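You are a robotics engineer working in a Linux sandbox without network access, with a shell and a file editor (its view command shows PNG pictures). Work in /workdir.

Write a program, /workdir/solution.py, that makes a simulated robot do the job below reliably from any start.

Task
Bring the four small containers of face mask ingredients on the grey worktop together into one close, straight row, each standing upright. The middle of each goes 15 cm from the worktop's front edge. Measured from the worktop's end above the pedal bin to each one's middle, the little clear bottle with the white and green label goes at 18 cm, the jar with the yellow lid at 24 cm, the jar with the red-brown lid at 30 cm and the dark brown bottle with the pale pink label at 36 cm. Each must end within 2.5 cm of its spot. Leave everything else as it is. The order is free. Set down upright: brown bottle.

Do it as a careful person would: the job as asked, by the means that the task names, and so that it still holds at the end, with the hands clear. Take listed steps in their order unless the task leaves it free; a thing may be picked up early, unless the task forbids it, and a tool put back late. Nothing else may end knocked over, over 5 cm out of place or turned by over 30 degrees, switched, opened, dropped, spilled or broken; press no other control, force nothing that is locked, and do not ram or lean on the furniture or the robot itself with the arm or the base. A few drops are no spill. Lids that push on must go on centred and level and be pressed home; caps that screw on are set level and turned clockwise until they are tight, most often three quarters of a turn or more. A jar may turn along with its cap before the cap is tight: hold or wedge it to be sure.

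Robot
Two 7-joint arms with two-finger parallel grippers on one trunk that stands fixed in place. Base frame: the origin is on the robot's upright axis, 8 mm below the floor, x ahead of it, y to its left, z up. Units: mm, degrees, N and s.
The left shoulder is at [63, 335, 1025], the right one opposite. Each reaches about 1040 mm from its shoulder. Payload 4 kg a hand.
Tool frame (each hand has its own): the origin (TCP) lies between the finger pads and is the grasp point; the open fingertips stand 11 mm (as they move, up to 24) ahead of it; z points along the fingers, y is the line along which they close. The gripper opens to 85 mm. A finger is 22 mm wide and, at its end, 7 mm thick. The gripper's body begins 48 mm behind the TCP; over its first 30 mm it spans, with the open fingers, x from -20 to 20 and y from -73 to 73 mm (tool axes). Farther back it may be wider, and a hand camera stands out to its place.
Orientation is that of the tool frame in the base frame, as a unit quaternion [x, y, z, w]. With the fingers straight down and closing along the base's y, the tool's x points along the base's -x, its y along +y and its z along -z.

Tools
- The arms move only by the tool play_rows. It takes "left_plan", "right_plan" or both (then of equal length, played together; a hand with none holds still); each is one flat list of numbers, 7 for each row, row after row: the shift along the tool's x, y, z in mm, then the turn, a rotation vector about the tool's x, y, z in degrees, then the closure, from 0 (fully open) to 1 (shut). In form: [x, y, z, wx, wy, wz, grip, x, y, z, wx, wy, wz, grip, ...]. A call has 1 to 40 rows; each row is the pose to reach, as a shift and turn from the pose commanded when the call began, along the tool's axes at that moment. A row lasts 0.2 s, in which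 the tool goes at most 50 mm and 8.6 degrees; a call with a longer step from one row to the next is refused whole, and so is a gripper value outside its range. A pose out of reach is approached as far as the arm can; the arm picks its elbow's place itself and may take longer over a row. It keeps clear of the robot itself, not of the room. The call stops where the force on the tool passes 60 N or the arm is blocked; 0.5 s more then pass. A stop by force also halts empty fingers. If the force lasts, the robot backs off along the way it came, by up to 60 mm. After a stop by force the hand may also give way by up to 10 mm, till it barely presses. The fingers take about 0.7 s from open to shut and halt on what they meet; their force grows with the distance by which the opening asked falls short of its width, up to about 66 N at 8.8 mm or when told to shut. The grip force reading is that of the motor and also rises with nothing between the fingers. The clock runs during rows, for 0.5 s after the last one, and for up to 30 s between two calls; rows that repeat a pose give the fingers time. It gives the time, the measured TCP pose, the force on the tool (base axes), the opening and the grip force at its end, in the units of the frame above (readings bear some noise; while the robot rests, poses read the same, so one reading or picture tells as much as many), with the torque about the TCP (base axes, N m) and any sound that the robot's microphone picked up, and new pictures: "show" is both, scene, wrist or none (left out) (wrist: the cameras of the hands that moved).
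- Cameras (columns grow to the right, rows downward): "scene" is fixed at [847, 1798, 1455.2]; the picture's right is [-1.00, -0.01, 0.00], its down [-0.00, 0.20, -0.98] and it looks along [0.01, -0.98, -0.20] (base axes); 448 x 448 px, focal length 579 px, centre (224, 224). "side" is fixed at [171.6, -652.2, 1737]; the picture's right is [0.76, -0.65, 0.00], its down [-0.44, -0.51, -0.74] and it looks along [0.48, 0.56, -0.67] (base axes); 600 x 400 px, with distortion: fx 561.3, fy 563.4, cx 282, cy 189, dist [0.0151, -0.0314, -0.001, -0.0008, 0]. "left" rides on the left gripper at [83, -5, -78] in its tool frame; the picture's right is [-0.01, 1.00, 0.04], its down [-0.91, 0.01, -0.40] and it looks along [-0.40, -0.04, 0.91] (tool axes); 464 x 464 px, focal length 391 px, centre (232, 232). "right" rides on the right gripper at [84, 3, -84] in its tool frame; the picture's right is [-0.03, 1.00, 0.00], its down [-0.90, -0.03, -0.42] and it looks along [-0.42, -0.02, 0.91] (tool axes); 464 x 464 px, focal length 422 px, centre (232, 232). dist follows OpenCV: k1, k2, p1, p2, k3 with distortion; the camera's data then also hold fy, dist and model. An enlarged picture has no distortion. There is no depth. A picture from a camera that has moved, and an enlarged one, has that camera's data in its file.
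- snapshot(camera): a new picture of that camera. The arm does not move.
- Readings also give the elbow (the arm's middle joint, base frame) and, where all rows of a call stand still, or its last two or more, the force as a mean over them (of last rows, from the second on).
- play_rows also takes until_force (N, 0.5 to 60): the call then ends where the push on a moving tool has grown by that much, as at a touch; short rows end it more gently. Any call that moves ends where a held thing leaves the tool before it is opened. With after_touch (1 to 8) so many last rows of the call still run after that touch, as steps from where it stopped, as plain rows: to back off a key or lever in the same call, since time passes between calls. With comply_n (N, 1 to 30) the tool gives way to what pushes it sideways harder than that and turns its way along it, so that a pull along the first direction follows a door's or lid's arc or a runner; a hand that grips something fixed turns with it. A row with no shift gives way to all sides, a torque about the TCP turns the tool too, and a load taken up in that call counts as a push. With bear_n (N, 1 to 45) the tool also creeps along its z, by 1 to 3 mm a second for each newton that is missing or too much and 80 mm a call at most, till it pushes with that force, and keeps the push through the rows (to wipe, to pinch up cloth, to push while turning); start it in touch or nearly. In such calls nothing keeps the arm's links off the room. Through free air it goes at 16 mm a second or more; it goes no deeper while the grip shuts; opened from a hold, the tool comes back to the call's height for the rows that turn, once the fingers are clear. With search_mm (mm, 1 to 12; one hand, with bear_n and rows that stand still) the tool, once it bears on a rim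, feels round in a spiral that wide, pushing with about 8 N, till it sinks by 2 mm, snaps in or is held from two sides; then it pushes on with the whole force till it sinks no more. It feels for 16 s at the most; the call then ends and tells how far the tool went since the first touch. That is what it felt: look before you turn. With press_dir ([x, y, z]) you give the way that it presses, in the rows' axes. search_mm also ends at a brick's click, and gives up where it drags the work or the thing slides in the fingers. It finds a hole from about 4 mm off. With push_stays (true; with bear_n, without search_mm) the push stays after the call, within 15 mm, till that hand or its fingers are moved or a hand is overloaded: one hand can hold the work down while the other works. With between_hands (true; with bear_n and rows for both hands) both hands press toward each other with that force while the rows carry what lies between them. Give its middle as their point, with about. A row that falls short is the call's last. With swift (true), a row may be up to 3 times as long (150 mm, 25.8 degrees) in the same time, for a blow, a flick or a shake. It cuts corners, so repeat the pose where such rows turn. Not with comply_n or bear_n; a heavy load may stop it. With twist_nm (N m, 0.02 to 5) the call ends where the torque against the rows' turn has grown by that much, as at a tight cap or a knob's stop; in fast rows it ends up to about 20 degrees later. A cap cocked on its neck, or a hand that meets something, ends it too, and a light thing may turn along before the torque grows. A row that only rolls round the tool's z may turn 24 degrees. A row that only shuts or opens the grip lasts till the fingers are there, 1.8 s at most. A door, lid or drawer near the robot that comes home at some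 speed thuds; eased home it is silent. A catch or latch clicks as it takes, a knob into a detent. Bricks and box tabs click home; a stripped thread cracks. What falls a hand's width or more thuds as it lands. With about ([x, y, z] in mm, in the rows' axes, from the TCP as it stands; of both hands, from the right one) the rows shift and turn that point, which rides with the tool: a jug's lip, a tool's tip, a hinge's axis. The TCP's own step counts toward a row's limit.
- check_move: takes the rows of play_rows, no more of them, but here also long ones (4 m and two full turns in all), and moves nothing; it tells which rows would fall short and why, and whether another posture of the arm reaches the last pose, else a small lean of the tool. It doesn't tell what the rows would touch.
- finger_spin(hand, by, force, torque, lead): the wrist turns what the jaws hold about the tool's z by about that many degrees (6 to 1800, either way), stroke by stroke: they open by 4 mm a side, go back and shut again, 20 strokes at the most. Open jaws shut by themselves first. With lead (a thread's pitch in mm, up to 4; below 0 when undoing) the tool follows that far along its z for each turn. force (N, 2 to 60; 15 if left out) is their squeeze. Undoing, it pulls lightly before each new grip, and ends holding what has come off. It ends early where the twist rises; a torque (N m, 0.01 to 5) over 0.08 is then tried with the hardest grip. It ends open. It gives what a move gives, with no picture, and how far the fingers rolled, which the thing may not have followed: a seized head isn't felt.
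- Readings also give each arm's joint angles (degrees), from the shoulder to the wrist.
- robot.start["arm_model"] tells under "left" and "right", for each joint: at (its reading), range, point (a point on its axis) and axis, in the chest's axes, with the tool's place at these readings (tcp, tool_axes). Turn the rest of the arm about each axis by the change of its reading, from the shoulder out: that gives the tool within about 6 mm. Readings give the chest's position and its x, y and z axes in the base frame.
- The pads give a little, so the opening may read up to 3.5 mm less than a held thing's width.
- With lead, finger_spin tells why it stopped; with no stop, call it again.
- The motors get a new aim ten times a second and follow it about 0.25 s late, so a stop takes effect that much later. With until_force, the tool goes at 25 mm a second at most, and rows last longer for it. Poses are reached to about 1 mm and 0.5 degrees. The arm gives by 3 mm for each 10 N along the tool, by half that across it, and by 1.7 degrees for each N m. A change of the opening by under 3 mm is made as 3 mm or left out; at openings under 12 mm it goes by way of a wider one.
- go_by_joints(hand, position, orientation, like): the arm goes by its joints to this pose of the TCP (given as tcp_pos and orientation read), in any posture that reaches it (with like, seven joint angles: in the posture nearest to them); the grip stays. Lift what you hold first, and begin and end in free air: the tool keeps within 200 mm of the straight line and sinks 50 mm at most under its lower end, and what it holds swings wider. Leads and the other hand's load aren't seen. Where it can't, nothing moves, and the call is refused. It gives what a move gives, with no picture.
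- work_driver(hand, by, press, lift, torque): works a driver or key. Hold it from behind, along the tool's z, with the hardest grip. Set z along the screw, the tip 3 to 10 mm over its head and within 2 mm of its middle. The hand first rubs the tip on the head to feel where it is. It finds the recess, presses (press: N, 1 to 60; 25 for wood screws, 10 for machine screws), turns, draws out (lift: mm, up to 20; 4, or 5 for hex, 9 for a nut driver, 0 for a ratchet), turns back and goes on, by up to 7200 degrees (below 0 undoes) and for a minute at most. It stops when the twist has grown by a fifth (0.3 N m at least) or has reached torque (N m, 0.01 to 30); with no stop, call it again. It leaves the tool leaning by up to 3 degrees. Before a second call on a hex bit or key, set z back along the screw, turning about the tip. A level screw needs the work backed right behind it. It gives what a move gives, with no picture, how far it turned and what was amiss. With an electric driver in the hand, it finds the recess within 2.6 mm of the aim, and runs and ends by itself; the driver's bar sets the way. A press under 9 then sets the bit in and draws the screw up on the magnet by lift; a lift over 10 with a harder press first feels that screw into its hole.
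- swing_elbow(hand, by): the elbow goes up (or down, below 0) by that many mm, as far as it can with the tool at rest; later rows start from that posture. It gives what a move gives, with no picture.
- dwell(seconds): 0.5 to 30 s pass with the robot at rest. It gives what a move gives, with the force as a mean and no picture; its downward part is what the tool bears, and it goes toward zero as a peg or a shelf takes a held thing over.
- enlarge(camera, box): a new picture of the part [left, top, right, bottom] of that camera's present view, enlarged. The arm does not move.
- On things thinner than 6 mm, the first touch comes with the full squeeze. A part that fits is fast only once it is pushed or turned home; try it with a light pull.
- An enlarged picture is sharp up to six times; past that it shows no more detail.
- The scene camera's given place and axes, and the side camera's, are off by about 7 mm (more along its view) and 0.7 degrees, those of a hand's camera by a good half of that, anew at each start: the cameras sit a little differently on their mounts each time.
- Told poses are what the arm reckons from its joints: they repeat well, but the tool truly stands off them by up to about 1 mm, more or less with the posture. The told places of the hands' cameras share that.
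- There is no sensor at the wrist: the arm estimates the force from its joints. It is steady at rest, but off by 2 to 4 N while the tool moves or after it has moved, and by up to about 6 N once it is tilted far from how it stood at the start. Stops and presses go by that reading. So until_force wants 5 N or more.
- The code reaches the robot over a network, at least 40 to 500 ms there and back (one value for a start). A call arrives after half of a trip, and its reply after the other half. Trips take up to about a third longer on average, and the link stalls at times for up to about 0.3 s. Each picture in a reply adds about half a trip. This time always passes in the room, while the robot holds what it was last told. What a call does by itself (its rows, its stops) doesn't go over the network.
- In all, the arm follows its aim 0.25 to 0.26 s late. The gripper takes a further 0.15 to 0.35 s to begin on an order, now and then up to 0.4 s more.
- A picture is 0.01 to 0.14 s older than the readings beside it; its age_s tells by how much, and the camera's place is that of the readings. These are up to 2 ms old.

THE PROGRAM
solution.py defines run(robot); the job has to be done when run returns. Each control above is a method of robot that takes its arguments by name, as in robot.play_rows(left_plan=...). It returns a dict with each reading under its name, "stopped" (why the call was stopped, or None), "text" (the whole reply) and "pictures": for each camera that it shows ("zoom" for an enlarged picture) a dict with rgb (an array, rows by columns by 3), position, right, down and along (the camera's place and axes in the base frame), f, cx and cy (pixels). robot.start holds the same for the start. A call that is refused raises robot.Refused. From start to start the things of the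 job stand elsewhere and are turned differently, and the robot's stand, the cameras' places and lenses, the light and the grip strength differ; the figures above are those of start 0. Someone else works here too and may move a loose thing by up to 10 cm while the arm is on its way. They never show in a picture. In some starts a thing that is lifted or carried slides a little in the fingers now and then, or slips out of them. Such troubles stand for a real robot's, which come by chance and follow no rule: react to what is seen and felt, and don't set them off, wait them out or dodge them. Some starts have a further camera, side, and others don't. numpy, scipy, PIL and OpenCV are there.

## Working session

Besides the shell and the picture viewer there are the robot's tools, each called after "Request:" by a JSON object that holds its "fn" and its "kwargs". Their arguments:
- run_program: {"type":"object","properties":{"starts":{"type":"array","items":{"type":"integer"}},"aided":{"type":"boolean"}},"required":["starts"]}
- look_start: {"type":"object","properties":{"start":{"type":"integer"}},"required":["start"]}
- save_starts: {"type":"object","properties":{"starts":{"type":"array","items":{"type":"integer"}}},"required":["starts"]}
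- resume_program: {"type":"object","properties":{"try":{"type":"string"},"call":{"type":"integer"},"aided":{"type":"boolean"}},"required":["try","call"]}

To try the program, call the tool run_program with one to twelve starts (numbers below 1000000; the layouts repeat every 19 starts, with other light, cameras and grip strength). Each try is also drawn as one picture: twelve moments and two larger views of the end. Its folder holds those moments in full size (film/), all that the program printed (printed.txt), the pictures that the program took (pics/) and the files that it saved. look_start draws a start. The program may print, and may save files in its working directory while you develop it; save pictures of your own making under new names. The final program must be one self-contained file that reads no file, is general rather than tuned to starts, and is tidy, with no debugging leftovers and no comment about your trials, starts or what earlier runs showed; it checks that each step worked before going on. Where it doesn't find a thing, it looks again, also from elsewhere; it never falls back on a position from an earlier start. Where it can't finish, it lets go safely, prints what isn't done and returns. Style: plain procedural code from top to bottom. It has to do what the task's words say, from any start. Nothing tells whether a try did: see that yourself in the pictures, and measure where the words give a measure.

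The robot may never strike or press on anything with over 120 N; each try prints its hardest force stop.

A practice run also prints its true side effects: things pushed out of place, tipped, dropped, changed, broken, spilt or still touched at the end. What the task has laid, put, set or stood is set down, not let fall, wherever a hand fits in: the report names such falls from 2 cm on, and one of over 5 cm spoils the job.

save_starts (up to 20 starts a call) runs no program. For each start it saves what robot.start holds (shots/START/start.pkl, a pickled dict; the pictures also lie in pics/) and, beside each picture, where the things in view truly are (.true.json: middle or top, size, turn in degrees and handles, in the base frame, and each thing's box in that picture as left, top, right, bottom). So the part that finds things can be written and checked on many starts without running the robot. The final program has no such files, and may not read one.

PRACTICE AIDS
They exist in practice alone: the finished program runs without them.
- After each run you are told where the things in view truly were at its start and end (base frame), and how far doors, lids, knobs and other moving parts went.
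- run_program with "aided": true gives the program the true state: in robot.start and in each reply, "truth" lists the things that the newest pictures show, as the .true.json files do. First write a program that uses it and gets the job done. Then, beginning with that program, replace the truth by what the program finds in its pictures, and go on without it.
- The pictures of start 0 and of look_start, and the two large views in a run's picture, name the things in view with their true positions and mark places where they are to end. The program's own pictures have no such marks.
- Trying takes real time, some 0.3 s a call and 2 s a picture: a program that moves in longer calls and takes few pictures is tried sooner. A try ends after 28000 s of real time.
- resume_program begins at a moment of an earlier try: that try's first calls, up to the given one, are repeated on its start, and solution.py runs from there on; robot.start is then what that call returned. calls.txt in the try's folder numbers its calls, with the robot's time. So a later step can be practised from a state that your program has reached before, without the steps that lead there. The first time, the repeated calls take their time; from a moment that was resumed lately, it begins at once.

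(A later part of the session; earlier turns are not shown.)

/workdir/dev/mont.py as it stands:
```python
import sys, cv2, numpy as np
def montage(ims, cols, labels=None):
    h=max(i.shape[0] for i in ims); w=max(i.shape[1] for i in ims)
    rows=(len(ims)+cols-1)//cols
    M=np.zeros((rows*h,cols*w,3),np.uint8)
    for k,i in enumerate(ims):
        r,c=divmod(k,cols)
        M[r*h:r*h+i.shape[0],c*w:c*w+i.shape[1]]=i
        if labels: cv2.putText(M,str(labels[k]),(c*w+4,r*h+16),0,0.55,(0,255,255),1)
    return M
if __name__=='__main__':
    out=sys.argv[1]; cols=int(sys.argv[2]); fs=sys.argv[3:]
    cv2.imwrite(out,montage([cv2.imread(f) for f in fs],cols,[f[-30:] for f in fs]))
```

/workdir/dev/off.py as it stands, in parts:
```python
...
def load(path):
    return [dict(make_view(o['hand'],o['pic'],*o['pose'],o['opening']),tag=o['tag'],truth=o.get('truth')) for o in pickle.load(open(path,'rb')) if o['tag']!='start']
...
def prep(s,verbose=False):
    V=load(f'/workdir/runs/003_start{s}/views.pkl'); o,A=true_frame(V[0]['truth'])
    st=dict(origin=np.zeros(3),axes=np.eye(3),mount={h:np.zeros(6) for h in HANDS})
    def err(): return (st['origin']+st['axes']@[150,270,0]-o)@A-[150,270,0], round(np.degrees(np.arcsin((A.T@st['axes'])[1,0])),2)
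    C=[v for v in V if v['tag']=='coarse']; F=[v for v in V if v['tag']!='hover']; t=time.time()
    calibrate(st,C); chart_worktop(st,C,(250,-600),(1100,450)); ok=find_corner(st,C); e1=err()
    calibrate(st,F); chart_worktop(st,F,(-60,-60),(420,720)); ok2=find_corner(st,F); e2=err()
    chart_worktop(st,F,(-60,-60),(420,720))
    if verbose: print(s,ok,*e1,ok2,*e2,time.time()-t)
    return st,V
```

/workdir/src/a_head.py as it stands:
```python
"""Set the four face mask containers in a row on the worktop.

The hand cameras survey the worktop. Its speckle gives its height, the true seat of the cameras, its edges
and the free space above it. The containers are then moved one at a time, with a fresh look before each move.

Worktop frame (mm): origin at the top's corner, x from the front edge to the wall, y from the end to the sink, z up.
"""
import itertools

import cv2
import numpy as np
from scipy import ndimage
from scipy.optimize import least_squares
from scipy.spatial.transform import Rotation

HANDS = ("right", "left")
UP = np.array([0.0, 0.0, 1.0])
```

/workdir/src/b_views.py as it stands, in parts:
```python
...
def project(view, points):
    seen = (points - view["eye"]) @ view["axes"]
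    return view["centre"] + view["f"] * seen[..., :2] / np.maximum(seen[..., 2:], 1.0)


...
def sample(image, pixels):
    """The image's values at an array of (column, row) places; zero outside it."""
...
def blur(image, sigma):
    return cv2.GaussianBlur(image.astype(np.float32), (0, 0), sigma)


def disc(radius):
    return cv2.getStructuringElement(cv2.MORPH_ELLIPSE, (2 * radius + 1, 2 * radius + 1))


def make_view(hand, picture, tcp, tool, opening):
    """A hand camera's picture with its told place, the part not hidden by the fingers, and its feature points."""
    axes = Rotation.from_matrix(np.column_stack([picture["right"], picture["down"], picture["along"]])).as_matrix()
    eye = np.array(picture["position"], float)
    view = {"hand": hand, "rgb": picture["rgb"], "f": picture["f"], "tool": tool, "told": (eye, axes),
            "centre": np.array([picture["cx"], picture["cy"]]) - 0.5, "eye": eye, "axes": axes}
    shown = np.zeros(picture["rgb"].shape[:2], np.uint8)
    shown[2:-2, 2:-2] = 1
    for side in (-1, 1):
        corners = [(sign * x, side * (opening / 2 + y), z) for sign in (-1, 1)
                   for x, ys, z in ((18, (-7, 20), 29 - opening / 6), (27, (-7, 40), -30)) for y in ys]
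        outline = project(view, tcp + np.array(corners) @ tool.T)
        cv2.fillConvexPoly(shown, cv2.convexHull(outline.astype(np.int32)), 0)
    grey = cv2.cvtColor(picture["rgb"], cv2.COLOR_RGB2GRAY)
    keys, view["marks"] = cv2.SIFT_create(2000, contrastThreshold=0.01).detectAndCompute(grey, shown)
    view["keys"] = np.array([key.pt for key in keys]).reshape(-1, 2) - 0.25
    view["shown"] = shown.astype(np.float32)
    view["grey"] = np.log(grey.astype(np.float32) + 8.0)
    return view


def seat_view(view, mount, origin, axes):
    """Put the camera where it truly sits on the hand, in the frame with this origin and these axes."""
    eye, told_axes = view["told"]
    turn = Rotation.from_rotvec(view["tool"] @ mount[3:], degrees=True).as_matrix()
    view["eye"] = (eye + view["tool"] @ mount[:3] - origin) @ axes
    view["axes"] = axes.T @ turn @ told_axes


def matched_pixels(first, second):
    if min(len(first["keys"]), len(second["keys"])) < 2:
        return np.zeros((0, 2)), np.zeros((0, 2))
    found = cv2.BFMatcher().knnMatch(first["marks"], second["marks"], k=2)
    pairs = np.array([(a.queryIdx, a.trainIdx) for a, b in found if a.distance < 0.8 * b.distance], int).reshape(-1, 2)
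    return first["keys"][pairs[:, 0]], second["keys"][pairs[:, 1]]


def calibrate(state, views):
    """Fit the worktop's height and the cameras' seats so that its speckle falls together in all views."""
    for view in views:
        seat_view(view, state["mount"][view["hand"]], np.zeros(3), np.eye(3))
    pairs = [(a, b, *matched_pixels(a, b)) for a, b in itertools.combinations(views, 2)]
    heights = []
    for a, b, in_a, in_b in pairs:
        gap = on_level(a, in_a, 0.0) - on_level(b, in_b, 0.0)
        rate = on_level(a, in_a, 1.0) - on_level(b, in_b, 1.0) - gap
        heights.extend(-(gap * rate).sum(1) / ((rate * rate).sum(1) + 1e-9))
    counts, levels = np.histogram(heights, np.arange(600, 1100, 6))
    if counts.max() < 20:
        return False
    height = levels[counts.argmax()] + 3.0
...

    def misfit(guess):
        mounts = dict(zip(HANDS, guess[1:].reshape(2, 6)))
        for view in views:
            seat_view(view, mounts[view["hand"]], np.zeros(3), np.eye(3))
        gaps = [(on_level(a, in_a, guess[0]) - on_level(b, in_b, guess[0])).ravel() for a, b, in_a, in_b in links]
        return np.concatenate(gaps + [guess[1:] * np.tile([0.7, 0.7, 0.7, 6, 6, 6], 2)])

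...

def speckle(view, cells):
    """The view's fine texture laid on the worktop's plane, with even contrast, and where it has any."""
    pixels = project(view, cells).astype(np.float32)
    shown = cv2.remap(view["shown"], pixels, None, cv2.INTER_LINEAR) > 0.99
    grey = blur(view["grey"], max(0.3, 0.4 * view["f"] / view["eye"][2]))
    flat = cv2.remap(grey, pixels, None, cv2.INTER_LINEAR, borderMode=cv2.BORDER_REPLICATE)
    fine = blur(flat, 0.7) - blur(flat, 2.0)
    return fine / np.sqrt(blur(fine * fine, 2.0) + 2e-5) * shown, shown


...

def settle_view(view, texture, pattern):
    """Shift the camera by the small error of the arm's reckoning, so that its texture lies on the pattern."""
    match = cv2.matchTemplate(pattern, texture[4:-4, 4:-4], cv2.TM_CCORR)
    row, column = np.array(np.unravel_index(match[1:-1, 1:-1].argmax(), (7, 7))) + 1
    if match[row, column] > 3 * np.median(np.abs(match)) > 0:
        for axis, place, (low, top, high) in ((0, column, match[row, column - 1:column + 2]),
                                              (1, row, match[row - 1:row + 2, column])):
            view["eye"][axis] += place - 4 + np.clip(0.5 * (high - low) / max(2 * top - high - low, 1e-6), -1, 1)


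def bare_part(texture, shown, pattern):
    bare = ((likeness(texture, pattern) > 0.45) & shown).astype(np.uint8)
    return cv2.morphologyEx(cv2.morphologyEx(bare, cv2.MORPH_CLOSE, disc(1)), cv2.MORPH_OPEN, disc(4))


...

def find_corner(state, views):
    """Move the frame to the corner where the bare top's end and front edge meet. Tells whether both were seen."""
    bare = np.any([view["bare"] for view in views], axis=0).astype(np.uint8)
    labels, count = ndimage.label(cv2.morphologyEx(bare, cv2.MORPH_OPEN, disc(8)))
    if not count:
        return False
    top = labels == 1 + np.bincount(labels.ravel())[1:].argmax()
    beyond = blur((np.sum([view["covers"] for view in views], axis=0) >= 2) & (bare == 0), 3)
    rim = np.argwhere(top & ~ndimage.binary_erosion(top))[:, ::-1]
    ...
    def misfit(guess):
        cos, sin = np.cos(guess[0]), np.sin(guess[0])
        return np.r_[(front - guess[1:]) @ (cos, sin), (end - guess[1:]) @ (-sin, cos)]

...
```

View /workdir/runs/005_start18/prof.png

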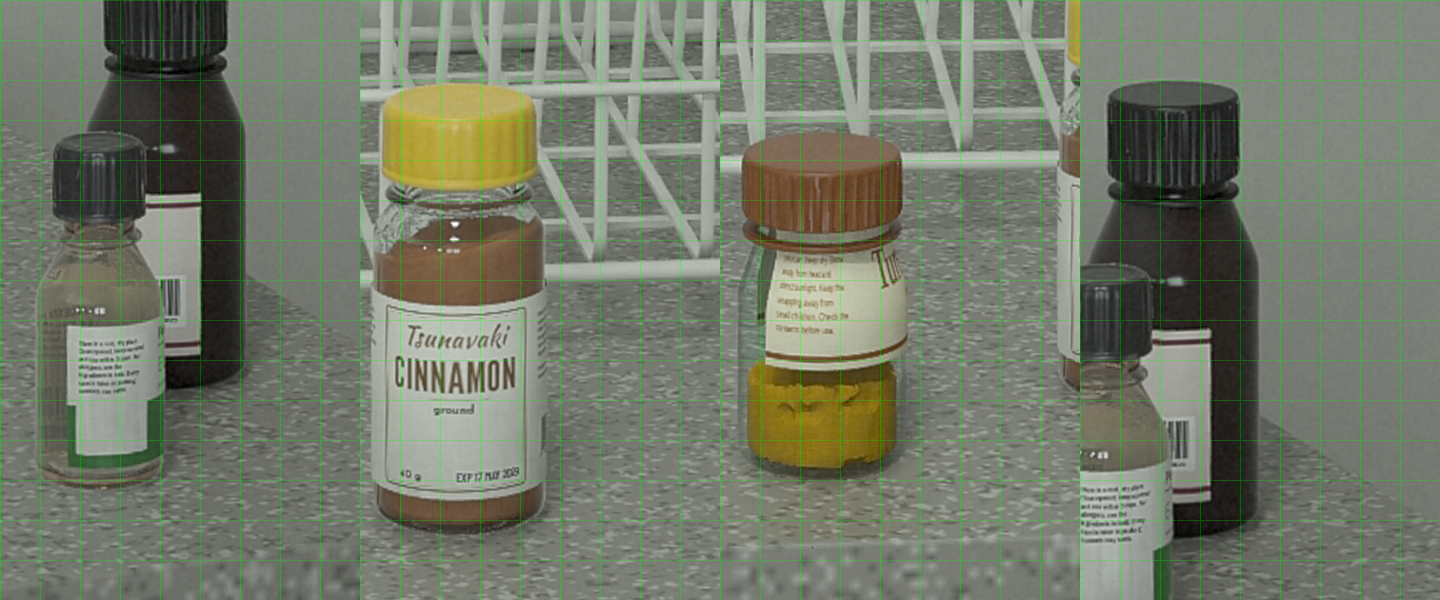

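```bash
cd /workdir; python3 - <<'E'
s=open('src/b_views.py').read()
a=s.index('def make_view'); b=s.index('def seat_view')
s=s[:a]+'''def make_view(hand, picture, tcp, tool, opening):
    """A hand camera's picture with the told places of the camera and the tool."""
    axes = Rotation.from_matrix(np.column_stack([picture["right"], picture["down"], picture["along"]])).as_matrix()
    return {"hand": hand, "rgb": picture["rgb"], "grey": cv2.cvtColor(picture["rgb"], cv2.COLOR_RGB2GRAY),
            "f": picture["f"], "centre": np.array([picture["cx"], picture["cy"]]) - 0.5,
            "told": (np.array(picture["position"], float), axes), "tcp": tcp, "tool": tool, "opening": opening}


'''+s[b:]
a=s.index('def matched_pixels'); b=s.index('    heights = []')
s=s[:a]+'''def frame_view(state, view):
    """Bring a view into the worktop's frame and mark the part that the fingers don't hide."""
    seat_view(view, state["mount"][view["hand"]], state["origin"], state["axes"])
    view["shown"] = np.zeros(view["grey"].shape, np.float32)
    view["shown"][2:-2, 2:-2] = 1
    for side in (-1, 1):
        corners = np.array([(sign * x, side * (view["opening"] / 2 + y), z) for sign in (-1, 1)
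                            for x, ys, z in ((14, (-3, 15), finger_tip(view["opening"]) + 3), (22, (-3, 30), -30))
                            for y in ys])
        outline = project(view, (view["tcp"] + corners @ view["tool"].T - state["origin"]) @ state["axes"])
        cv2.fillConvexPoly(view["shown"], cv2.convexHull(outline.astype(np.int32)), 0)


def matched_pixels(first, second):
    (keys_a, marks_a), (keys_b, marks_b) = first["features"], second["features"]
    found = cv2.BFMatcher().knnMatch(marks_a, marks_b, k=2) if min(len(keys_a), len(keys_b)) > 1 else []
    pairs = [(keys_a[a.queryIdx].pt, keys_b[a.trainIdx].pt) for a, b in found if a.distance < 0.8 * b.distance]
    return np.array(pairs).reshape(-1, 2, 2).transpose(1, 0, 2) - 0.25


def calibrate(state, views):
    """Fit the worktop's height and the cameras' seats so that its speckle falls together in all views."""
    for view in views:
        frame_view(state, view)
        finder = cv2.SIFT_create(2000, contrastThreshold=0.01)
        view["features"] = finder.detectAndCompute(view["grey"], view["shown"].astype(np.uint8))
        seat_view(view, state["mount"][view["hand"]], np.zeros(3), np.eye(3))
    pairs = [(a, b, *matched_pixels(a, b)) for a, b in itertools.combinations(views, 2)]
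'''+s[b:]
a=s.index('def speckle'); b=s.index('def settle_view')
s=s[:a]+'''def lay_flat(view, cells):
    """Lay the view on the worktop's plane: the cells that it covers, its specks, and where it has bold outlines."""
    pixels = project(view, cells).astype(np.float32)
    view["covers"] = cv2.remap(view["shown"], pixels, None, cv2.INTER_LINEAR) > 0.99
    grey = blur(np.log(view["grey"] + 8.0), max(0.3, 0.4 * view["f"] / view["eye"][2]))
    flat = blur(cv2.remap(grey, pixels, None, cv2.INTER_CUBIC, borderMode=cv2.BORDER_REPLICATE), 1.0)
    xx, yy, xy = (cv2.Sobel(flat, -1, *order) for order in ((2, 0), (0, 2), (1, 1)))
    specks = np.sign(xx + yy) * np.maximum(np.abs(xx + yy) - np.hypot(xx - yy, 2 * xy), 0)
    view["specks"] = specks / np.sqrt(blur(specks * specks, 2.0) + 1e-3) * view["covers"]
    smooth = blur(flat, 1.2)
    view["bold"] = np.hypot(cv2.Sobel(smooth, -1, 1, 0), cv2.Sobel(smooth, -1, 0, 1))


def likeness(first, second):
    return blur(first * second, 3.0) / np.sqrt(blur(first * first, 3.0) * blur(second * second, 3.0) + 1e-4)


'''+s[b:]
s=s.replace('def settle_view(view, texture, pattern)','def settle_view(view, pattern)').replace('texture[4:-4, 4:-4]','view["specks"][4:-4, 4:-4]').replace('its texture lies','its specks lie')
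a=s.index('def bare_part'); b=s.index('def find_corner')
s=s[:a]+'''def mark_bare(view, pattern):
    """Mark the cells at which the view shows the worktop's own speckle."""
    alike = (likeness(view["specks"], pattern) > 0.4) & view["covers"]
    if alike.any():
        bold = blur(view["bold"] > 3.5 * np.median(view["bold"][alike]), 2.0) > 0.4
        alike &= ~bold
    view["bare"] = cv2.morphologyEx(cv2.medianBlur(alike.astype(np.uint8), 5), cv2.MORPH_OPEN, disc(4))


def chart_worktop(state, views, low, high):
    """Merge the views into one pattern of the speckle, in cells of 1 mm, and mark where each sees it bare."""
    x, y = np.meshgrid(np.arange(low[0], high[0]), np.arange(low[1], high[1]))
    state["low"], state["cells"] = np.array(low, float), np.dstack([x, y, 0 * x]).astype(np.float32)
    for view in views:
        frame_view(state, view)
        lay_flat(view, state["cells"])
    total = sum(view["specks"] for view in views)
    for view in views:
        settle_view(view, total - view["specks"])
        lay_flat(view, state["cells"])
    shares = [view["specks"] for view in views]
    for _ in range(2):
        total = sum(shares)
        shares = [view["specks"] * np.clip(likeness(view["specks"], total - share), 0, 1) ** 2
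                  for view, share in zip(views, shares)]
    state["pattern"] = sum(shares)
    for view, share in zip(views, shares):
        mark_bare(view, state["pattern"] - share)


'''+s[b:]
open('src/b_views.py','w').write(s)
E
cat > src/d_hand.py <<'E'


def finger_tip(opening):
    """How far the fingertips stand ahead of the TCP."""
    return np.interp(opening, (0, 42, 64, 85), (24, 22, 18, 11))
E
cat > dev/p2.py <<'E'
exec(open('/workdir/dev/off.py').read())
ims=[]
def show(st,v,f):
    im=sample(v['rgb'],project(v,st['cells']))[...,::-1].copy(); im[...,1]=np.where(v['bare'],np.minimum(255,im[...,1].astype(int)+40),im[...,1]); return cv2.resize(im[:600],None,fx=f,fy=f,interpolation=cv2.INTER_AREA)
for s in (0,4,6,9,15,16):
    st,V=prep(s,True); [v.pop('features',0) for v in V]; pickle.dump((st,V),open(f'/workdir/dev/st{s}.pkl','wb'))
    print('   ',[round(float(np.median(likeness(v['specks'],st['pattern'])[v['bare']>0])),2) for v in V if 'bare' in v])
    ims+=[show(st,V[i],.6) for i in (4,13)]
cv2.imwrite('/workdir/dev/o.png',montage(ims,6))
E
sed -i "s/C=\[v for v in V if v\['tag'\]=='coarse'\]/C=V[:3]+V[5:6]/" dev/off.py; rm -f dev/o.png; python3 dev/p2.py
```

```text
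0 True [-6.4 -5.1 -0.5] -0.15 True [-7.6 -6.9 -0.2] -0.27 4.953017473220825
    [0.92, 0.97, 0.94, 0.98, 0.96, 0.97, 0.97, 0.96, 0.97, 0.97, 0.97, 0.96]
4 True [-5.8 -1.4  1.8] -0.15 True [-6.5 -5.2  2.2] -0.27 4.875733375549316
    [0.93, 0.92, 0.92, 0.97, 0.95, 0.95, 0.96, 0.94, 0.96, 0.9, 0.96, 0.96]
6 True [ -4.8 -12.4  -2. ] -0.06 True [-7.3 -9.   3. ] 0.04 5.0041656494140625
    [0.91, 0.87, 0.84, 0.95, 0.9, 0.93, 0.94, 0.96, 0.95, 0.95, 0.94, 0.93]
9 True [-7.3 -5.6  4.3] 0.13 True [-7.2 -9.4  1.1] 0.04 5.2603864669799805
    [0.87, 0.89, 0.8, 0.97, 0.95, 0.96, 0.96, 0.95, 0.96, 0.94, 0.96, 0.93]
15 True [-0.5 -7.5 -0.4] 1.03 True [-3.3 -8.2 -0.2] 0.71 5.113155364990234
    [0.88, 0.89, 0.88, 0.95, 0.93, 0.93, 0.94, 0.92, 0.91, 0.95, 0.94, 0.93]
16 False [-542.8  351.5   -1.1] -6.0 False [-542.8  351.5   -0.6] -6.0 4.978389739990234
    [nan, nan, nan, nan, nan, nan, nan, nan, nan, nan, nan, nan]
numpy/_core/fromnumeric.py:3860: RuntimeWarning: Mean of empty slice.
  return _methods._mean(a, axis=axis, dtype=dtype,
numpy/_core/_methods.py:144: RuntimeWarning: invalid value encountered in divide
  ret = ret.dtype.type(ret / rcount)
```

View /workdir/dev/o.png

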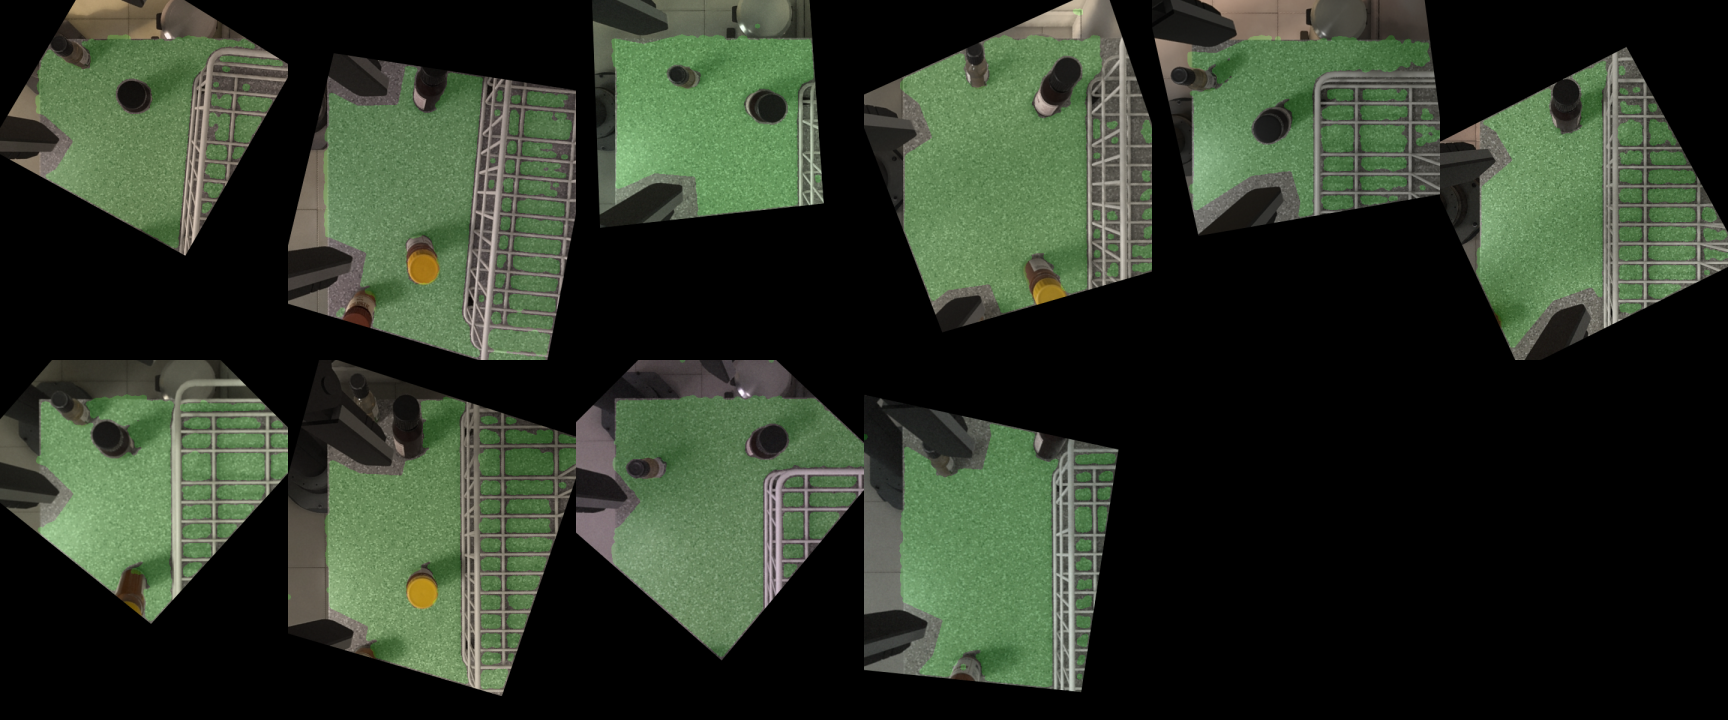

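```bash
cd /workdir; python3 - <<'E'
s=open('src/b_views.py').read()
s=s.replace('''    return blur(first * second, 3.0) / np.sqrt(blur(first * first, 3.0) * blur(second * second, 3.0) + 1e-4)''','''    strength = np.maximum(blur(specks * specks, 3.0), 0.7) * (blur(pattern * pattern, 4.0) + 1e-4)
    return blur(specks * pattern, 3.0) / np.sqrt(strength)''').replace('def likeness(first, second)','def likeness(specks, pattern)')
a=s.index('    def misfit(guess):\n        cos, sin')
s=s[:a]+'''    axes = Rotation.from_rotvec(angle * UP).as_matrix()[:2, :2]
    shift_frame(state, state["low"] + axes @ (np.mean(front @ axes[:, 0]), np.mean(end @ axes[:, 1])), angle)
    return True


def sharpen_corner(state, views):
    """Set the frame on the lines of greatest contrast near the two edges, as seen from above the top."""
    shifts, turns = np.arange(-10, 10.1, 0.5), np.radians(np.arange(-2, 2.01, 0.1))
    contrast = np.zeros((2, len(turns), len(shifts)))
    for view in views:
        frame_view(state, view)
        image = blur(np.log(view["rgb"] + 8.0), 0.8)
        for edge, length in ((0, 520), (1, 260)):
            across, along = np.eye(3)[edge], np.eye(3)[1 - edge]
            if view["eye"] @ across < 0:
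                continue
            run = np.arange(10.0, length + 10, 2)
            offset = shifts[:, None] + (2 * edge - 1) * turns[:, None, None] * run
            points = run[:, None] * along + offset[..., None] * across
            inner, outer = project(view, points + 1.2 * across), project(view, points - 1.2 * across)
            step = (sample(image, inner) - sample(image, outer)) * (sample(view["shown"], inner) * sample(view["shown"], outer))[..., None]
            pieces = step.reshape(len(turns), len(shifts), -1, 10, 3).mean(3)
            contrast[edge] += np.sqrt(np.linalg.norm(pieces, axis=-1)).sum(-1)
    turn = contrast.max(2).sum(0).argmax()
    shift_frame(state, shifts[contrast[:, turn].argmax(1)] * contrast[:, turn].any(1), turns[turn] * contrast.any())


def shift_frame(state, shift, turn):
    state["origin"] = state["origin"] + state["axes"] @ np.r_[shift, 0.0]
    state["axes"] = state["axes"] @ Rotation.from_rotvec(turn * UP).as_matrix()
'''
open('src/b_views.py','w').write(s)
s=open('dev/off.py').read()
s=s.replace("ok2=find_corner(st,F); e2=err()","ok2=find_corner(st,F); e2=err(); sharpen_corner(st,F); e2=e2+err()")
open('dev/off.py','w').write(s)
E
python3 dev/p2.py 2>&1 | grep -v '^  '; cat > dev/p3.py <<'E'
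exec(open('/workdir/dev/off.py').read())
def show(st,v,f):
    im=sample(v['rgb'],project(v,st['cells']))[...,::-1].copy(); im[...,1]=np.where(v['bare'],np.minimum(255,im[...,1].astype(int)+40),im[...,1]); return cv2.resize(im,None,fx=f,fy=f,interpolation=cv2.INTER_AREA)
V=load('/workdir/runs/003_start16/views.pkl'); V=V[:3]+V[5:6]
st=dict(origin=np.zeros(3),axes=np.eye(3),mount={h:np.zeros(6) for h in HANDS})
calibrate(st,V); chart_worktop(st,V,(250,-600),(1100,450))
cv2.imwrite('/workdir/dev/o.png',montage([show(st,v,.4) for v in V],4))
E
python3 dev/p3.py
```

```text
0 True [-1.9 -1.2 -0.5] -0.25 True [-3.6 -1.7 -0.2] -0.5 [-0.2 -3.2 -0.2] -0.7 5.740652084350586
4 True [-2.4 -0.1  1.8] -0.25 True [-2.6 -2.   2.2] -0.5 [-1.6 -2.   2.2] -0.5 5.599692344665527
6 True [-0.1 -7.7 -2. ] -0.25 True [-2.4 -4.4  3. ] -0.0 [-1.4 -3.1  3. ] 0.1 5.5806565284729
9 True [-2.1 -2.2  4.3] -0.25 True [-1.8 -5.8  1.1] -0.25 [-1.3 -4.8  1.1] -0.25 6.131026268005371
15 True [ 2.1 -4.8 -0.4] 0.75 True [ 1.6 -5.5 -0.2] 0.75 [ 1.5 -5.3 -0.2] 0.45 5.979742527008057
16 True [-0.1 -7.2 -1.1] 0.0 True [-1.6 -7.5 -0.6] 0.25 [ 0.3 -5.9 -0.6] 0.25 6.0832061767578125
```

View /workdir/dev/o.png

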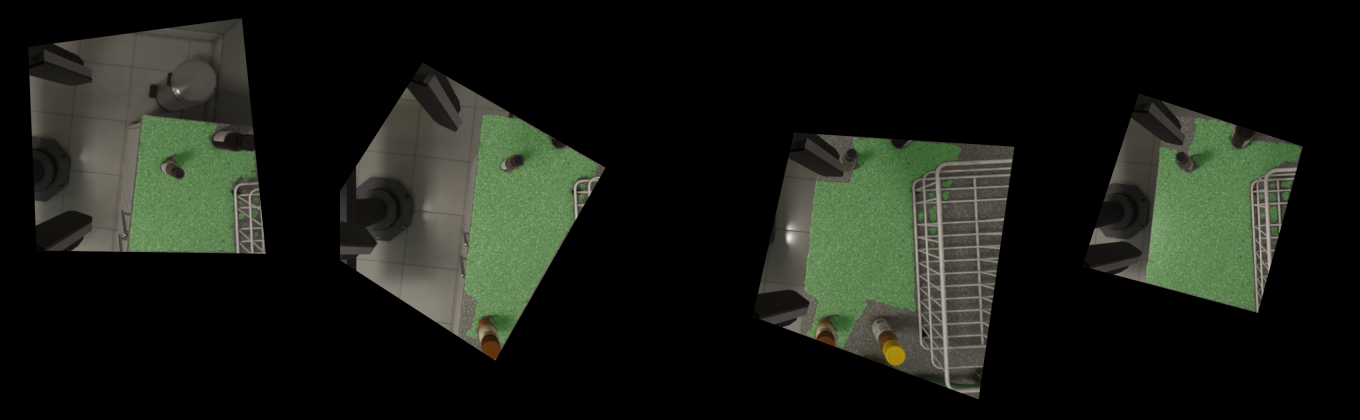

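```bash
cd /workdir; cat >> src/a_head.py <<'E'

# Each container: its spot, its lid's colour, its outline as (height, radius) from the foot up, and its grip height.
KINDS = {
    "jar with the yellow lid": {
        "spot": (150, 240), "lid": "yellow", "grip": 68,
        "outline": ((0, 21.5), (69, 21.5), (79, 17), (85, 17), (86, 19.5), (104, 19.5))},
    "jar with the red-brown lid": {
        "spot": (150, 300), "lid": "red", "grip": 42,
        "outline": ((0, 21), (44, 21), (51, 18.5), (61, 19), (62, 20), (77, 20))},
    "brown bottle": {
        "spot": (150, 360), "lid": "dark", "grip": 65,
        "outline": ((0, 21.5), (62, 21.5), (80, 15), (86, 15), (87, 16.5), (107, 16.5))},
    "clear bottle": {
        "spot": (150, 180), "lid": "dark", "grip": 43,
        "outline": ((0, 16), (44, 16), (58, 9), (65, 9), (66, 12), (84, 12))},
}
E
cat > src/c_things.py <<'E'


# ---------------------------------------------------------------- finding the containers

def ramp(value, low, high):
    return np.clip((value - low) / (high - low), 0, 1)


def mark_colours(state, view):
    """Rate each pixel as yellow, red, dark or green against the grey of the worktop."""
    view["tone"] = tone = blur(np.log(view["rgb"] + 8.0), 0.8)
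    pixels = project(view, state["cells"][view["bare"] > 0][::7])
    grey = np.median(sample(tone, pixels) if len(pixels) > 100 else tone[view["shown"] > 0], axis=0)
    red, green, blue = np.moveaxis(tone - grey, 2, 0)
    warm, sunny = red - green, green - blue
    view["yellow"] = ramp(sunny, 0.35, 0.6) * ramp(warm, -0.1, 0.02) * ramp(0.42 * sunny - warm, -0.05, 0.05) * ramp(red, -0.6, -0.3)
    view["red"] = ramp(warm, 0.12, 0.25) * ramp(warm - 0.42 * sunny, 0.0, 0.1)
    view["green"] = ramp(-warm, 0.12, 0.25) * ramp(sunny, 0.0, 0.1)
    view["dark"] = ramp(-(red + green + blue) / 3, 0.15, 0.7) * ramp(-np.abs(red - blue), -0.5, -0.3) * (1 - view["green"])


def size_of(thing):
    """Height, body radius and lid radius."""
    outline = np.array(KINDS[thing["name"]]["outline"]) * thing["scale"]
    return outline[-1, 0], outline[0, 1], outline[-1, 1]


def is_upright(thing):
    return thing["axis"][2] > 0.9


def rings_of(thing, spacing, count):
    """Rings of points round a container from its foot to its top, and the directions that they face."""
    heights, radii = (np.array(KINDS[thing["name"]]["outline"]) * thing["scale"]).T
    levels = np.union1d(np.arange(0, heights[-1], spacing), heights)
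    first = np.cross(thing["axis"], (1, 0, 0) if abs(thing["axis"][2]) > 0.5 else UP)
    first /= np.linalg.norm(first)
    angles = np.arange(count)[:, None] * 2 * np.pi / count
    facing = np.cos(angles) * first + np.sin(angles) * np.cross(thing["axis"], first)
    rings = thing["foot"] + levels[:, None, None] * thing["axis"] + np.interp(levels, heights, radii)[:, None, None] * facing
    return rings, facing


def fill_rings(shape, rings):
    mask = np.zeros(shape, np.uint8)
    rings = np.round(np.clip(rings, -4000, 4000) * 8).astype(np.int32)
    for pair in zip(rings, rings[1:]):
        cv2.fillConvexPoly(mask, cv2.convexHull(np.concatenate(pair)), 1, shift=3)
    return mask


def contour_of(thing, view):
    """Points of the container that make its outline in this view, and their outward normals in the picture."""
    rings, _ = rings_of(thing, 3.0, 48)
    pixels = project(view, rings)
    zoom = 200 / max(np.ptp(pixels.reshape(-1, 2), axis=0).max(), 1.0)
    drawn = (pixels - pixels.min((0, 1))) * zoom + 20
    soft = blur(fill_rings((240, 240), drawn), 3.0)
    slope = np.dstack([cv2.Sobel(soft, -1, 1, 0), cv2.Sobel(soft, -1, 0, 1)])
    outer = sample(soft, drawn) < 0.66
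    _, spread = np.unique(drawn[outer] // 7, axis=0, return_index=True)
    normals = -sample(slope, drawn[outer][spread])
    return rings[outer][spread], normals / (np.linalg.norm(normals, axis=1, keepdims=True) + 1e-9)


def lid_points(thing):
    """Points on the part of the lid that faces up."""
    height, _, radius = size_of(thing)
    top = thing["foot"] + height * thing["axis"]
    if thing["axis"][2] > 0.5:
        _, facing = rings_of(thing, height, 8)
        return top + np.concatenate([0.4 * radius * facing[::2], 0.82 * radius * facing])
    side = np.cross(thing["axis"], UP)
    return np.array([top - depth * thing["axis"] + radius * (np.sin(angle) * side + np.cos(angle) * UP)
                     for depth in (4, 8, 12) for angle in (-0.7, -0.25, 0.25, 0.7)])


def inner_points(thing):
    rings, _ = rings_of(thing, 18.0, 4)
    return (0.6 * rings + 0.4 * rings.mean(1, keepdims=True)).reshape(-1, 3)


def ground_cells(state, view, points):
    """The cells of the worktop that lie behind these points in this view."""
    eye = view["eye"]
    stretch = eye[2] / np.maximum(eye[2] - points[..., 2:], 1.0)
    return eye[:2] + (points[..., :2] - eye[:2]) * stretch - state["low"]


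def tally(state, views, points, lid=None):
    """The share of the points that show the lid's colour (or else bare worktop), and how often they are seen."""
    hits, seen = 0.0, 0.0
    for view in views:
        pixels = project(view, points)
        weight = sample(view["clear"], pixels)
        if lid:
            value = sample(view[lid], pixels)
        else:
            cells = ground_cells(state, view, points)
            value, weight = sample(view["bare"], cells), weight * sample(state["known"], cells)
        hits, seen = hits + (value * weight).mean(-1), seen + weight.mean(-1)
    return hits / (seen + 1e-6), seen


def edge_support(views, contours, shifts):
    """How strongly the colours change across the outlines, for each shift of the container."""
    hits, seen = 0.0, 0.0
    for view, (points, normals) in zip(views, contours):
        pixels = project(view, points + shifts[:, None])
        reach = normals * max(1.3, 0.9 * view["f"] / np.linalg.norm(points.mean(0) - view["eye"]))
        step = np.linalg.norm(sample(view["tone"], pixels + reach) - sample(view["tone"], pixels - reach), axis=-1)
        weight = sample(view["clear"], pixels + 2 * reach) * sample(view["clear"], pixels - 2 * reach)
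        hits, seen = hits + (step / (step + 0.4) * weight).mean(-1), seen + weight.mean(-1)
    return hits / (seen + 0.05)


def fit_outline(views, thing):
    """Slide, and turn if it lies, a container till its outline is on the edges in the views."""
    support = 0.0
    for reach, step, turns in ((6, 1.5, (-8, -4, 0, 4, 8)), (2, 0.5, (-2, 0, 2))):
        span = np.arange(-reach, reach + 0.1, step)
        shifts = np.array([(x, y, 0.0) for x in span for y in span])
        fits = []
        for turn in (0,) if is_upright(thing) else turns:
            axis = Rotation.from_rotvec(turn * UP, degrees=True).apply(thing["axis"])
            turned = dict(thing, axis=axis, foot=thing["foot"] + size_of(thing)[0] / 2 * (thing["axis"] - axis))
            supports = edge_support(views, [contour_of(turned, view) for view in views], shifts)
            fits.append((supports.max(), dict(turned, foot=turned["foot"] + shifts[supports.argmax()])))
        support, thing = max(fits, key=lambda fit: fit[0])
    return dict(thing, edges=support)


def views_of(views, thing):
    return [view for view in views if sample(view["clear"], project(view, inner_points(thing))).mean() > 0.3]


def rate(state, views, thing):
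    """From 0 to 1: the lid has its colour, the outline lies on edges, and the worktop shows round it but not through it."""
    colour, _ = tally(state, views, lid_points(thing), KINDS[thing["name"]]["lid"])
    through, _ = tally(state, views, inner_points(thing))
    hits, seen = 0.1, 0.2
    for view in views:
        points, normals = contour_of(thing, view)
        share, weight = tally(state, [view], points + 7 * normals @ view["axes"][:, :2].T)
        hits, seen = hits + share * weight, seen + weight
    thing["parts"] = (colour, through, thing["edges"], hits / seen)
    return ramp(colour, 0.1, 0.8) * ramp(-through, -0.5, -0.1) * ramp(thing["edges"], 0.25, 0.65) * ramp(hits / seen, -0.1, 0.9)


def search(state, views, name, upright, others):
    """The likeliest place of one container in these views, standing or lying; None if there is none."""
    model = {"name": name, "scale": state["scale"][name], "foot": np.zeros(3), "axis": UP}
    height, radius, _ = size_of(model)
    axes = [UP] if upright else [np.array([np.cos(a), np.sin(a), 0]) for a in np.radians(np.arange(0, 360, 15))]
    places = state["cells"][::3, ::3][state["room"][::3, ::3]]
    through, seen = tally(state, views, places[:, None] + radius * UP)
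    in_view = sum(sample(view["clear"], project(view, places + radius * UP)) for view in views) > 0.5
    places = places[(through < 0.4) & in_view]
    for other in others:
        places = places[distance_to(other, places + radius * UP) > radius - 8]
    leads = []
    for axis in axes if len(places) else []:
        shape = dict(model, axis=axis, foot=np.zeros(3) if upright else radius * UP - height / 2 * axis)
        colour, seen = tally(state, views, places[:, None] + lid_points(shape), KINDS[name]["lid"])
        likely = (colour > 0.3) & (seen > 0.7)
        if likely.any():
            through, _ = tally(state, views, places[likely, None] + inner_points(shape))
            halo = rings_of(dict(shape, scale=1.0), 25.0, 12 if upright else 2)
            around, _ = tally(state, views, places[likely, None] + (halo[0] + 9 * halo[1]).reshape(-1, 3))
            merits = colour[likely] * (1 - through) ** 2 * (0.3 + np.minimum(around, 0.4))
            leads += [(merit, dict(shape, foot=shape["foot"] + place)) for merit, place in zip(merits, places[likely])]
    leads.sort(key=lambda lead: -lead[0])
    fits = []
    while leads and len(fits) < 6 and (not fits or max(fit["score"] for fit in fits) < 0.8):
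        lead = leads[0][1]
        leads = [other for other in leads if np.abs(other[1]["foot"] - lead["foot"]).max() > 9]
        near = views_of(views, lead)
        if near:
            fit = fit_outline(near, lead)
            fits.append(dict(fit, score=rate(state, near, fit), parts=fit["parts"]))
    return max(fits, key=lambda fit: fit["score"], default=None)


def distance_to(thing, points):
    """From each point to a container, taken as a plain cylinder."""
    height, radius, _ = size_of(thing)
    offset = points - thing["foot"]
    along = offset @ thing["axis"]
    beside = np.sqrt(np.maximum((offset * offset).sum(-1) - along * along, 0)) - radius
    beyond = np.maximum(along - height, -along)
    return np.where((beside > 0) & (beyond > 0), np.hypot(beside, beyond), np.maximum(beside, beyond))


def hide(views, thing):
    """Leave a container that has been found out of the further search."""
    rings, _ = rings_of(thing, 30.0, 24)
    for view in views:
        view["clear"] = view["clear"] * (1 - cv2.dilate(fill_rings(view["grey"].shape, project(view, rings)), disc(3)))
E
cat > dev/p4.py <<'E'
exec(open('/workdir/dev/off.py').read())
np.set_printoptions(precision=2)
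TN=dict(zip(KINDS,('spice jar','turmeric jar','rose water bottle','oil dropper bottle')))
for s in (0,4,6,9,15,16):
    st,V=pickle.load(open(f'/workdir/dev/st{s}.pkl','rb'))
    F=[v for v in V if 'bare' in v]
    st['known']=np.any([v['bare'] for v in F],0).astype('f'); st['scale']={k:1.0 for k in KINDS}
    st['room']=(st['cells'][...,0]>5)&(st['cells'][...,1]>5)
    for v in V:
        if 'bare' not in v:
            frame_view(st,v); lay_flat(v,st['cells']); settle_view(v,st['pattern']); lay_flat(v,st['cells']); mark_bare(v,st['pattern'])
        mark_colours(st,v)
    T={t['name']:(np.array(t['centre'])-st['origin'])@st['axes'] for v in V for t in v['truth'] if 'centre' in t}
    def go(W,tag,verbose):
        for v in W: v['clear']=v['shown']
        others=[]
        for n in KINDS:
            t=time.time(); f=search(st,W,n,True,others); t1=time.time()-t
            g=search(st,W,n,False,others) if verbose else None
            if f is None: continue
            e=(f['foot']-T[TN[n]])[:2]; ok=np.linalg.norm(e)<4
            if verbose or (ok and f['score']<.55) or (not ok and f['score']>.15): print(s,tag,TN[n][:5],e,'%.2f'%f['score'],np.array(f['parts']),'lying %.2f'%g['score'] if g else '','%.1f %.1f'%(t1,time.time()-t))
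            if f['score']>.4: others.append(f); hide(W,f)
    go(F,'all',True)
    for i,v in enumerate(V): go([v],'  v%d'%i,False)
E
python3 dev/p4.py
```

```text
0 all spice [-0.54 -0.17] 0.59 [1.   0.   0.48 0.97] lying 0.00 0.3 2.3
0 all turme [ 0.02 -0.41] 0.60 [1.   0.   0.49 0.97] lying 0.01 0.3 2.1
0 all rose  [-0.01  0.19] 0.85 [1.   0.   0.59 0.98] lying 0.00 0.2 1.6
0 all oil d [1.17 0.17] 0.46 [0.95 0.   0.43 0.95] lying 0.00 0.2 1.6
0   v0 oil d [ 2.67 -0.83] 0.52 [0.97 0.   0.46 0.91]  0.0 0.0
0   v2 spice [-2.04 -2.17] 0.50 [1.   0.   0.45 0.92]  0.0 0.0
0   v3 oil d [0.67 0.17] 0.52 [0.97 0.   0.46 0.89]  0.0 0.0
0   v4 oil d [-0.83 -2.33] 0.36 [1.   0.   0.4  0.85]  0.0 0.0
0   v13 turme [ 3.02 -9.91] 0.20 [1.   0.1  0.34 0.81]  0.0 0.0
0   v13 rose  [-2.51 14.19] 0.31 [1.   0.06 0.38 0.89]  0.0 0.0
0   v13 oil d [88.17 65.67] 0.30 [0.99 0.   0.41 0.64]  0.0 0.0
4 all spice [-0.17 -0.24] 0.38 [1.   0.   0.4  0.98] lying 0.00 0.3 2.1
4 all turme [-0.7  -0.61] 0.60 [1.   0.   0.49 0.96] lying 0.05 0.3 2.0
4 all rose  [-0.66  0.66] 0.80 [1.   0.   0.57 0.95] lying 0.07 0.2 2.1
4 all oil d [-1.57  0.74] 0.42 [0.86 0.   0.42 0.98] lying 0.06 0.2 1.7
4   v0 rose  [-13.66  -5.84] 0.46 [1.   0.04 0.44 0.86]  0.0 0.0
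4   v1 rose  [-7.16  1.16] 0.49 [1.   0.   0.46 0.82]  0.0 0.0
4   v1 oil d [-2.57  0.74] 0.41 [0.97 0.   0.42 0.92]  0.0 0.0
4   v2 spice [-2.17 -1.74] 0.50 [1.   0.   0.45 0.91]  0.0 0.0
4   v3 rose  [-4.16 -0.34] 0.40 [1.   0.   0.41 0.87]  0.0 0.0
4   v3 oil d [-1.57  0.74] 0.39 [0.93 0.   0.4  0.92]  0.0 0.0
4   v4 oil d [2.43 1.74] 0.32 [0.95 0.   0.38 0.92]  0.0 0.0
4   v6 spice [-1.67 -1.24] 0.49 [1.   0.   0.44 0.91]  0.0 0.0
4   v7 spice [-2.67 -0.24] 0.50 [1.   0.   0.45 0.92]  0.0 0.0
4   v10 spice [-1.67  2.76] 0.47 [1.   0.   0.44 0.92]  0.0 0.0
4   v11 spice [-0.67  0.76] 0.36 [1.   0.   0.39 0.9 ]  0.0 0.0
4   v11 turme [-2.2   1.39] 0.51 [0.87 0.   0.47 0.83]  0.0 0.0
4   v12 spice [-2.17  0.26] 0.46 [1.   0.   0.43 0.92]  0.0 0.0
4   v13 spice [-1.67 -2.74] 0.36 [1.   0.   0.4  0.87]  0.0 0.0
4   v13 oil d [-1.07  0.24] 0.49 [0.9  0.   0.45 0.89]  0.0 0.0
4   v14 spice [0.33 0.26] 0.50 [1.   0.   0.45 0.92]  0.0 0.0
4   v15 spice [ 0.83 -0.74] 0.38 [0.75 0.   0.42 0.86]  0.0 0.0
6 all spice [-2.87 -1.17] 0.47 [1.   0.   0.46 0.82] lying 0.07 0.2 2.6
6 all turme [-1.26 -0.78] 0.52 [0.97 0.   0.47 0.86] lying 0.01 0.2 2.3
6 all rose  [-1.05  0.81] 0.85 [1.   0.   0.59 0.97] lying 0.00 0.2 2.6
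6 all oil d [0.96 2.12] 0.45 [0.87 0.   0.44 0.85] lying 0.05 0.2 2.5
6   v0 oil d [-1.54  0.12] 0.45 [0.89 0.   0.43 0.91]  0.0 0.0
6   v2 spice [-2.87 -1.17] 0.40 [1.   0.   0.49 0.56]  0.0 0.0
6   v3 oil d [-0.04  1.62] 0.38 [0.9  0.   0.41 0.84]  0.0 0.0
6   v5 oil d [0.96 2.62] 0.51 [0.93 0.   0.52 0.67]  0.0 0.0
6   v6 turme [-1.76 -0.78] 0.52 [1.   0.   0.48 0.81]  0.0 0.0
6   v7 spice [-3.37 -1.17] 0.51 [1.   0.   0.45 0.9 ]  0.0 0.0
6   v10 spice [-2.37 -0.17] 0.39 [1.   0.   0.41 0.89]  0.0 0.0
6   v10 turme [-0.26  0.72] 0.34 [0.99 0.   0.43 0.65]  0.0 0.0
6   v10 rose  [-135.05  332.31] 0.25 [0.69 0.   0.43 0.54]  0.0 0.0
6   v11 spice [-2.87 -1.67] 0.43 [1.   0.   0.47 0.7 ]  0.0 0.0
6   v11 turme [-0.76 -1.28] 0.44 [0.96 0.   0.44 0.83]  0.0 0.0
6   v12 turme [-0.26 -0.78] 0.48 [0.93 0.   0.47 0.76]  0.0 0.0
6   v14 spice [-2.37  0.33] 0.51 [1.   0.   0.46 0.89]  0.0 0.0
9 all spice [-0.41  0.3 ] 0.57 [1.   0.   0.48 0.96] lying 0.00 0.4 2.9
9 all turme [ 0.75 -0.04] 0.65 [1.   0.   0.51 0.95] lying 0.00 0.3 2.2
9 all rose  [-0.19  0.07] 0.82 [1.   0.   0.58 0.95] lying 0.01 0.2 2.7
9 all oil d [1.1  0.52] 0.37 [0.94 0.   0.4  0.92] lying 0.01 0.2 2.6
9   v0 spice [-0.41 -3.2 ] 0.53 [1.   0.   0.47 0.88]  0.0 0.0
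9   v0 oil d [ 3.1  -0.98] 0.46 [0.96 0.   0.45 0.83]  0.0 0.0
9   v1 spice [-0.91 -0.7 ] 0.53 [1.   0.   0.46 0.89]  0.0 0.0
9   v1 oil d [0.1  1.52] 0.31 [0.97 0.   0.38 0.82]  0.0 0.0
9   v3 oil d [0.1  2.02] 0.34 [0.97 0.   0.39 0.88]  0.0 0.0
9   v4 turme [  95.25 -140.04] 0.16 [0.77 0.   0.32 0.86]  0.0 0.0
9   v4 oil d [1.1  1.02] 0.45 [0.94 0.   0.44 0.83]  0.0 0.0
9   v5 oil d [ 0.6  -1.48] 0.26 [1.   0.   0.36 0.81]  0.0 0.0
9   v7 turme [ 1.25 -0.54] 0.55 [1.   0.   0.47 0.91]  0.0 0.0
9   v9 oil d [-0.4  -0.98] 0.33 [0.91 0.   0.39 0.85]  0.0 0.0
9   v13 spice [-0.91 -1.2 ] 0.55 [1.   0.   0.47 0.91]  0.0 0.0
9   v14 spice [-0.41 -0.2 ] 0.53 [1.   0.   0.46 0.92]  0.0 0.0
15 all spice [ 1.35 -0.78] 0.62 [1.   0.   0.5  0.92] lying 0.05 0.3 2.2
15 all turme [ 1.52 -0.41] 0.54 [1.   0.   0.47 0.88] lying 0.03 0.2 2.0
15 all rose  [ 1.   -0.11] 0.81 [1.   0.   0.57 0.94] lying 0.26 0.2 2.0
15 all oil d [1.81 0.22] 0.32 [0.85 0.   0.38 0.96] lying 0.25 0.2 2.1
15   v1 oil d [ 2.81 -2.78] 0.41 [0.88 0.   0.41 0.92]  0.0 0.0
15   v2 spice [ 0.85 -1.78] 0.54 [1.   0.   0.49 0.79]  0.0 0.0
15   v2 turme [ 1.52 -1.41] 0.47 [1.   0.   0.52 0.6 ]  0.0 0.0
15   v2 rose  [138.   395.39] 0.16 [0.57 0.   0.39 0.58]  0.0 0.0
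15   v2 oil d [1.81 0.72] 0.41 [0.96 0.   0.42 0.89]  0.0 0.0
15   v3 oil d [167.31 -33.78] 0.43 [0.93 0.   0.51 0.58]  0.0 0.0
15   v4 oil d [4.31 0.22] 0.38 [0.94 0.   0.4  0.92]  0.0 0.0
15   v5 oil d [1.81 2.72] 0.37 [0.96 0.   0.4  0.91]  0.0 0.0
15   v6 turme [ 10.02 -14.41] 0.23 [0.86 0.   0.36 0.69]  0.0 0.0
15   v7 turme [ 2.02 -0.91] 0.52 [1.   0.   0.48 0.83]  0.0 0.0
15   v8 oil d [ 1.81 -0.78] 0.46 [0.94 0.   0.43 0.9 ]  0.0 0.0
15   v10 spice [0.85 0.72] 0.44 [1.   0.   0.43 0.89]  0.0 0.0
15   v10 turme [0.02 0.59] 0.42 [1.   0.   0.42 0.87]  0.0 0.0
15   v11 turme [ 2.02 -0.91] 0.47 [1.   0.   0.45 0.83]  0.0 0.0
15   v14 spice [ 0.85 -0.28] 0.54 [1.   0.   0.47 0.91]  0.0 0.0
15   v14 turme [7.52 0.59] 0.16 [0.75 0.   0.32 0.81]  0.0 0.0
16 all spice [-0.12 -2.17] 0.62 [1.   0.   0.5  0.95] lying 0.00 0.2 1.8
16 all turme [ 0.68 -1.48] 0.52 [1.   0.   0.46 0.9 ] lying 0.03 0.2 1.9
16 all rose  [0.08 0.13] 0.67 [1.   0.   0.52 0.93] lying 0.13 0.2 2.1
16 all oil d [ 0.72 -0.35] 0.44 [0.76 0.   0.44 0.96] lying 0.14 0.2 1.8
16   v0 rose  [-4.92 -0.37] 0.60 [1.   0.   0.5  0.88]  0.0 0.0
16   v1 turme [ 0.68 -0.98] 0.52 [1.   0.   0.47 0.83]  0.0 0.0
16   v1 oil d [ 1.22 -1.35] 0.35 [0.9  0.   0.39 0.92]  0.0 0.0
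16   v2 spice [-2.12 -4.67] 0.53 [1.   0.   0.48 0.81]  0.0 0.0
16   v2 turme [-0.32 -9.98] 0.21 [1.   0.09 0.35 0.75]  0.0 0.0
16   v3 oil d [ 0.72 -0.35] 0.47 [0.79 0.   0.45 0.89]  0.0 0.0
16   v4 oil d [ 1.72 -0.35] 0.28 [0.59 0.   0.41 0.89]  0.0 0.0
16   v5 oil d [1.72 2.15] 0.42 [0.92 0.   0.42 0.88]  0.0 0.0
16   v6 turme [ 2.18 -6.98] 0.28 [1.   0.   0.37 0.82]  0.0 0.0
16   v7 spice [-1.62 -3.67] 0.64 [1.   0.   0.5  0.91]  0.0 0.0
16   v12 turme [132.68 -18.98] 0.40 [0.71 0.   0.44 0.86]  0.0 0.0
16   v13 oil d [127.72 -74.85] 0.24 [1.   0.   0.39 0.57]  0.0 0.0
16   v15 spice [-2.12 -1.17] 0.55 [1.   0.   0.48 0.86]  0.0 0.0
```

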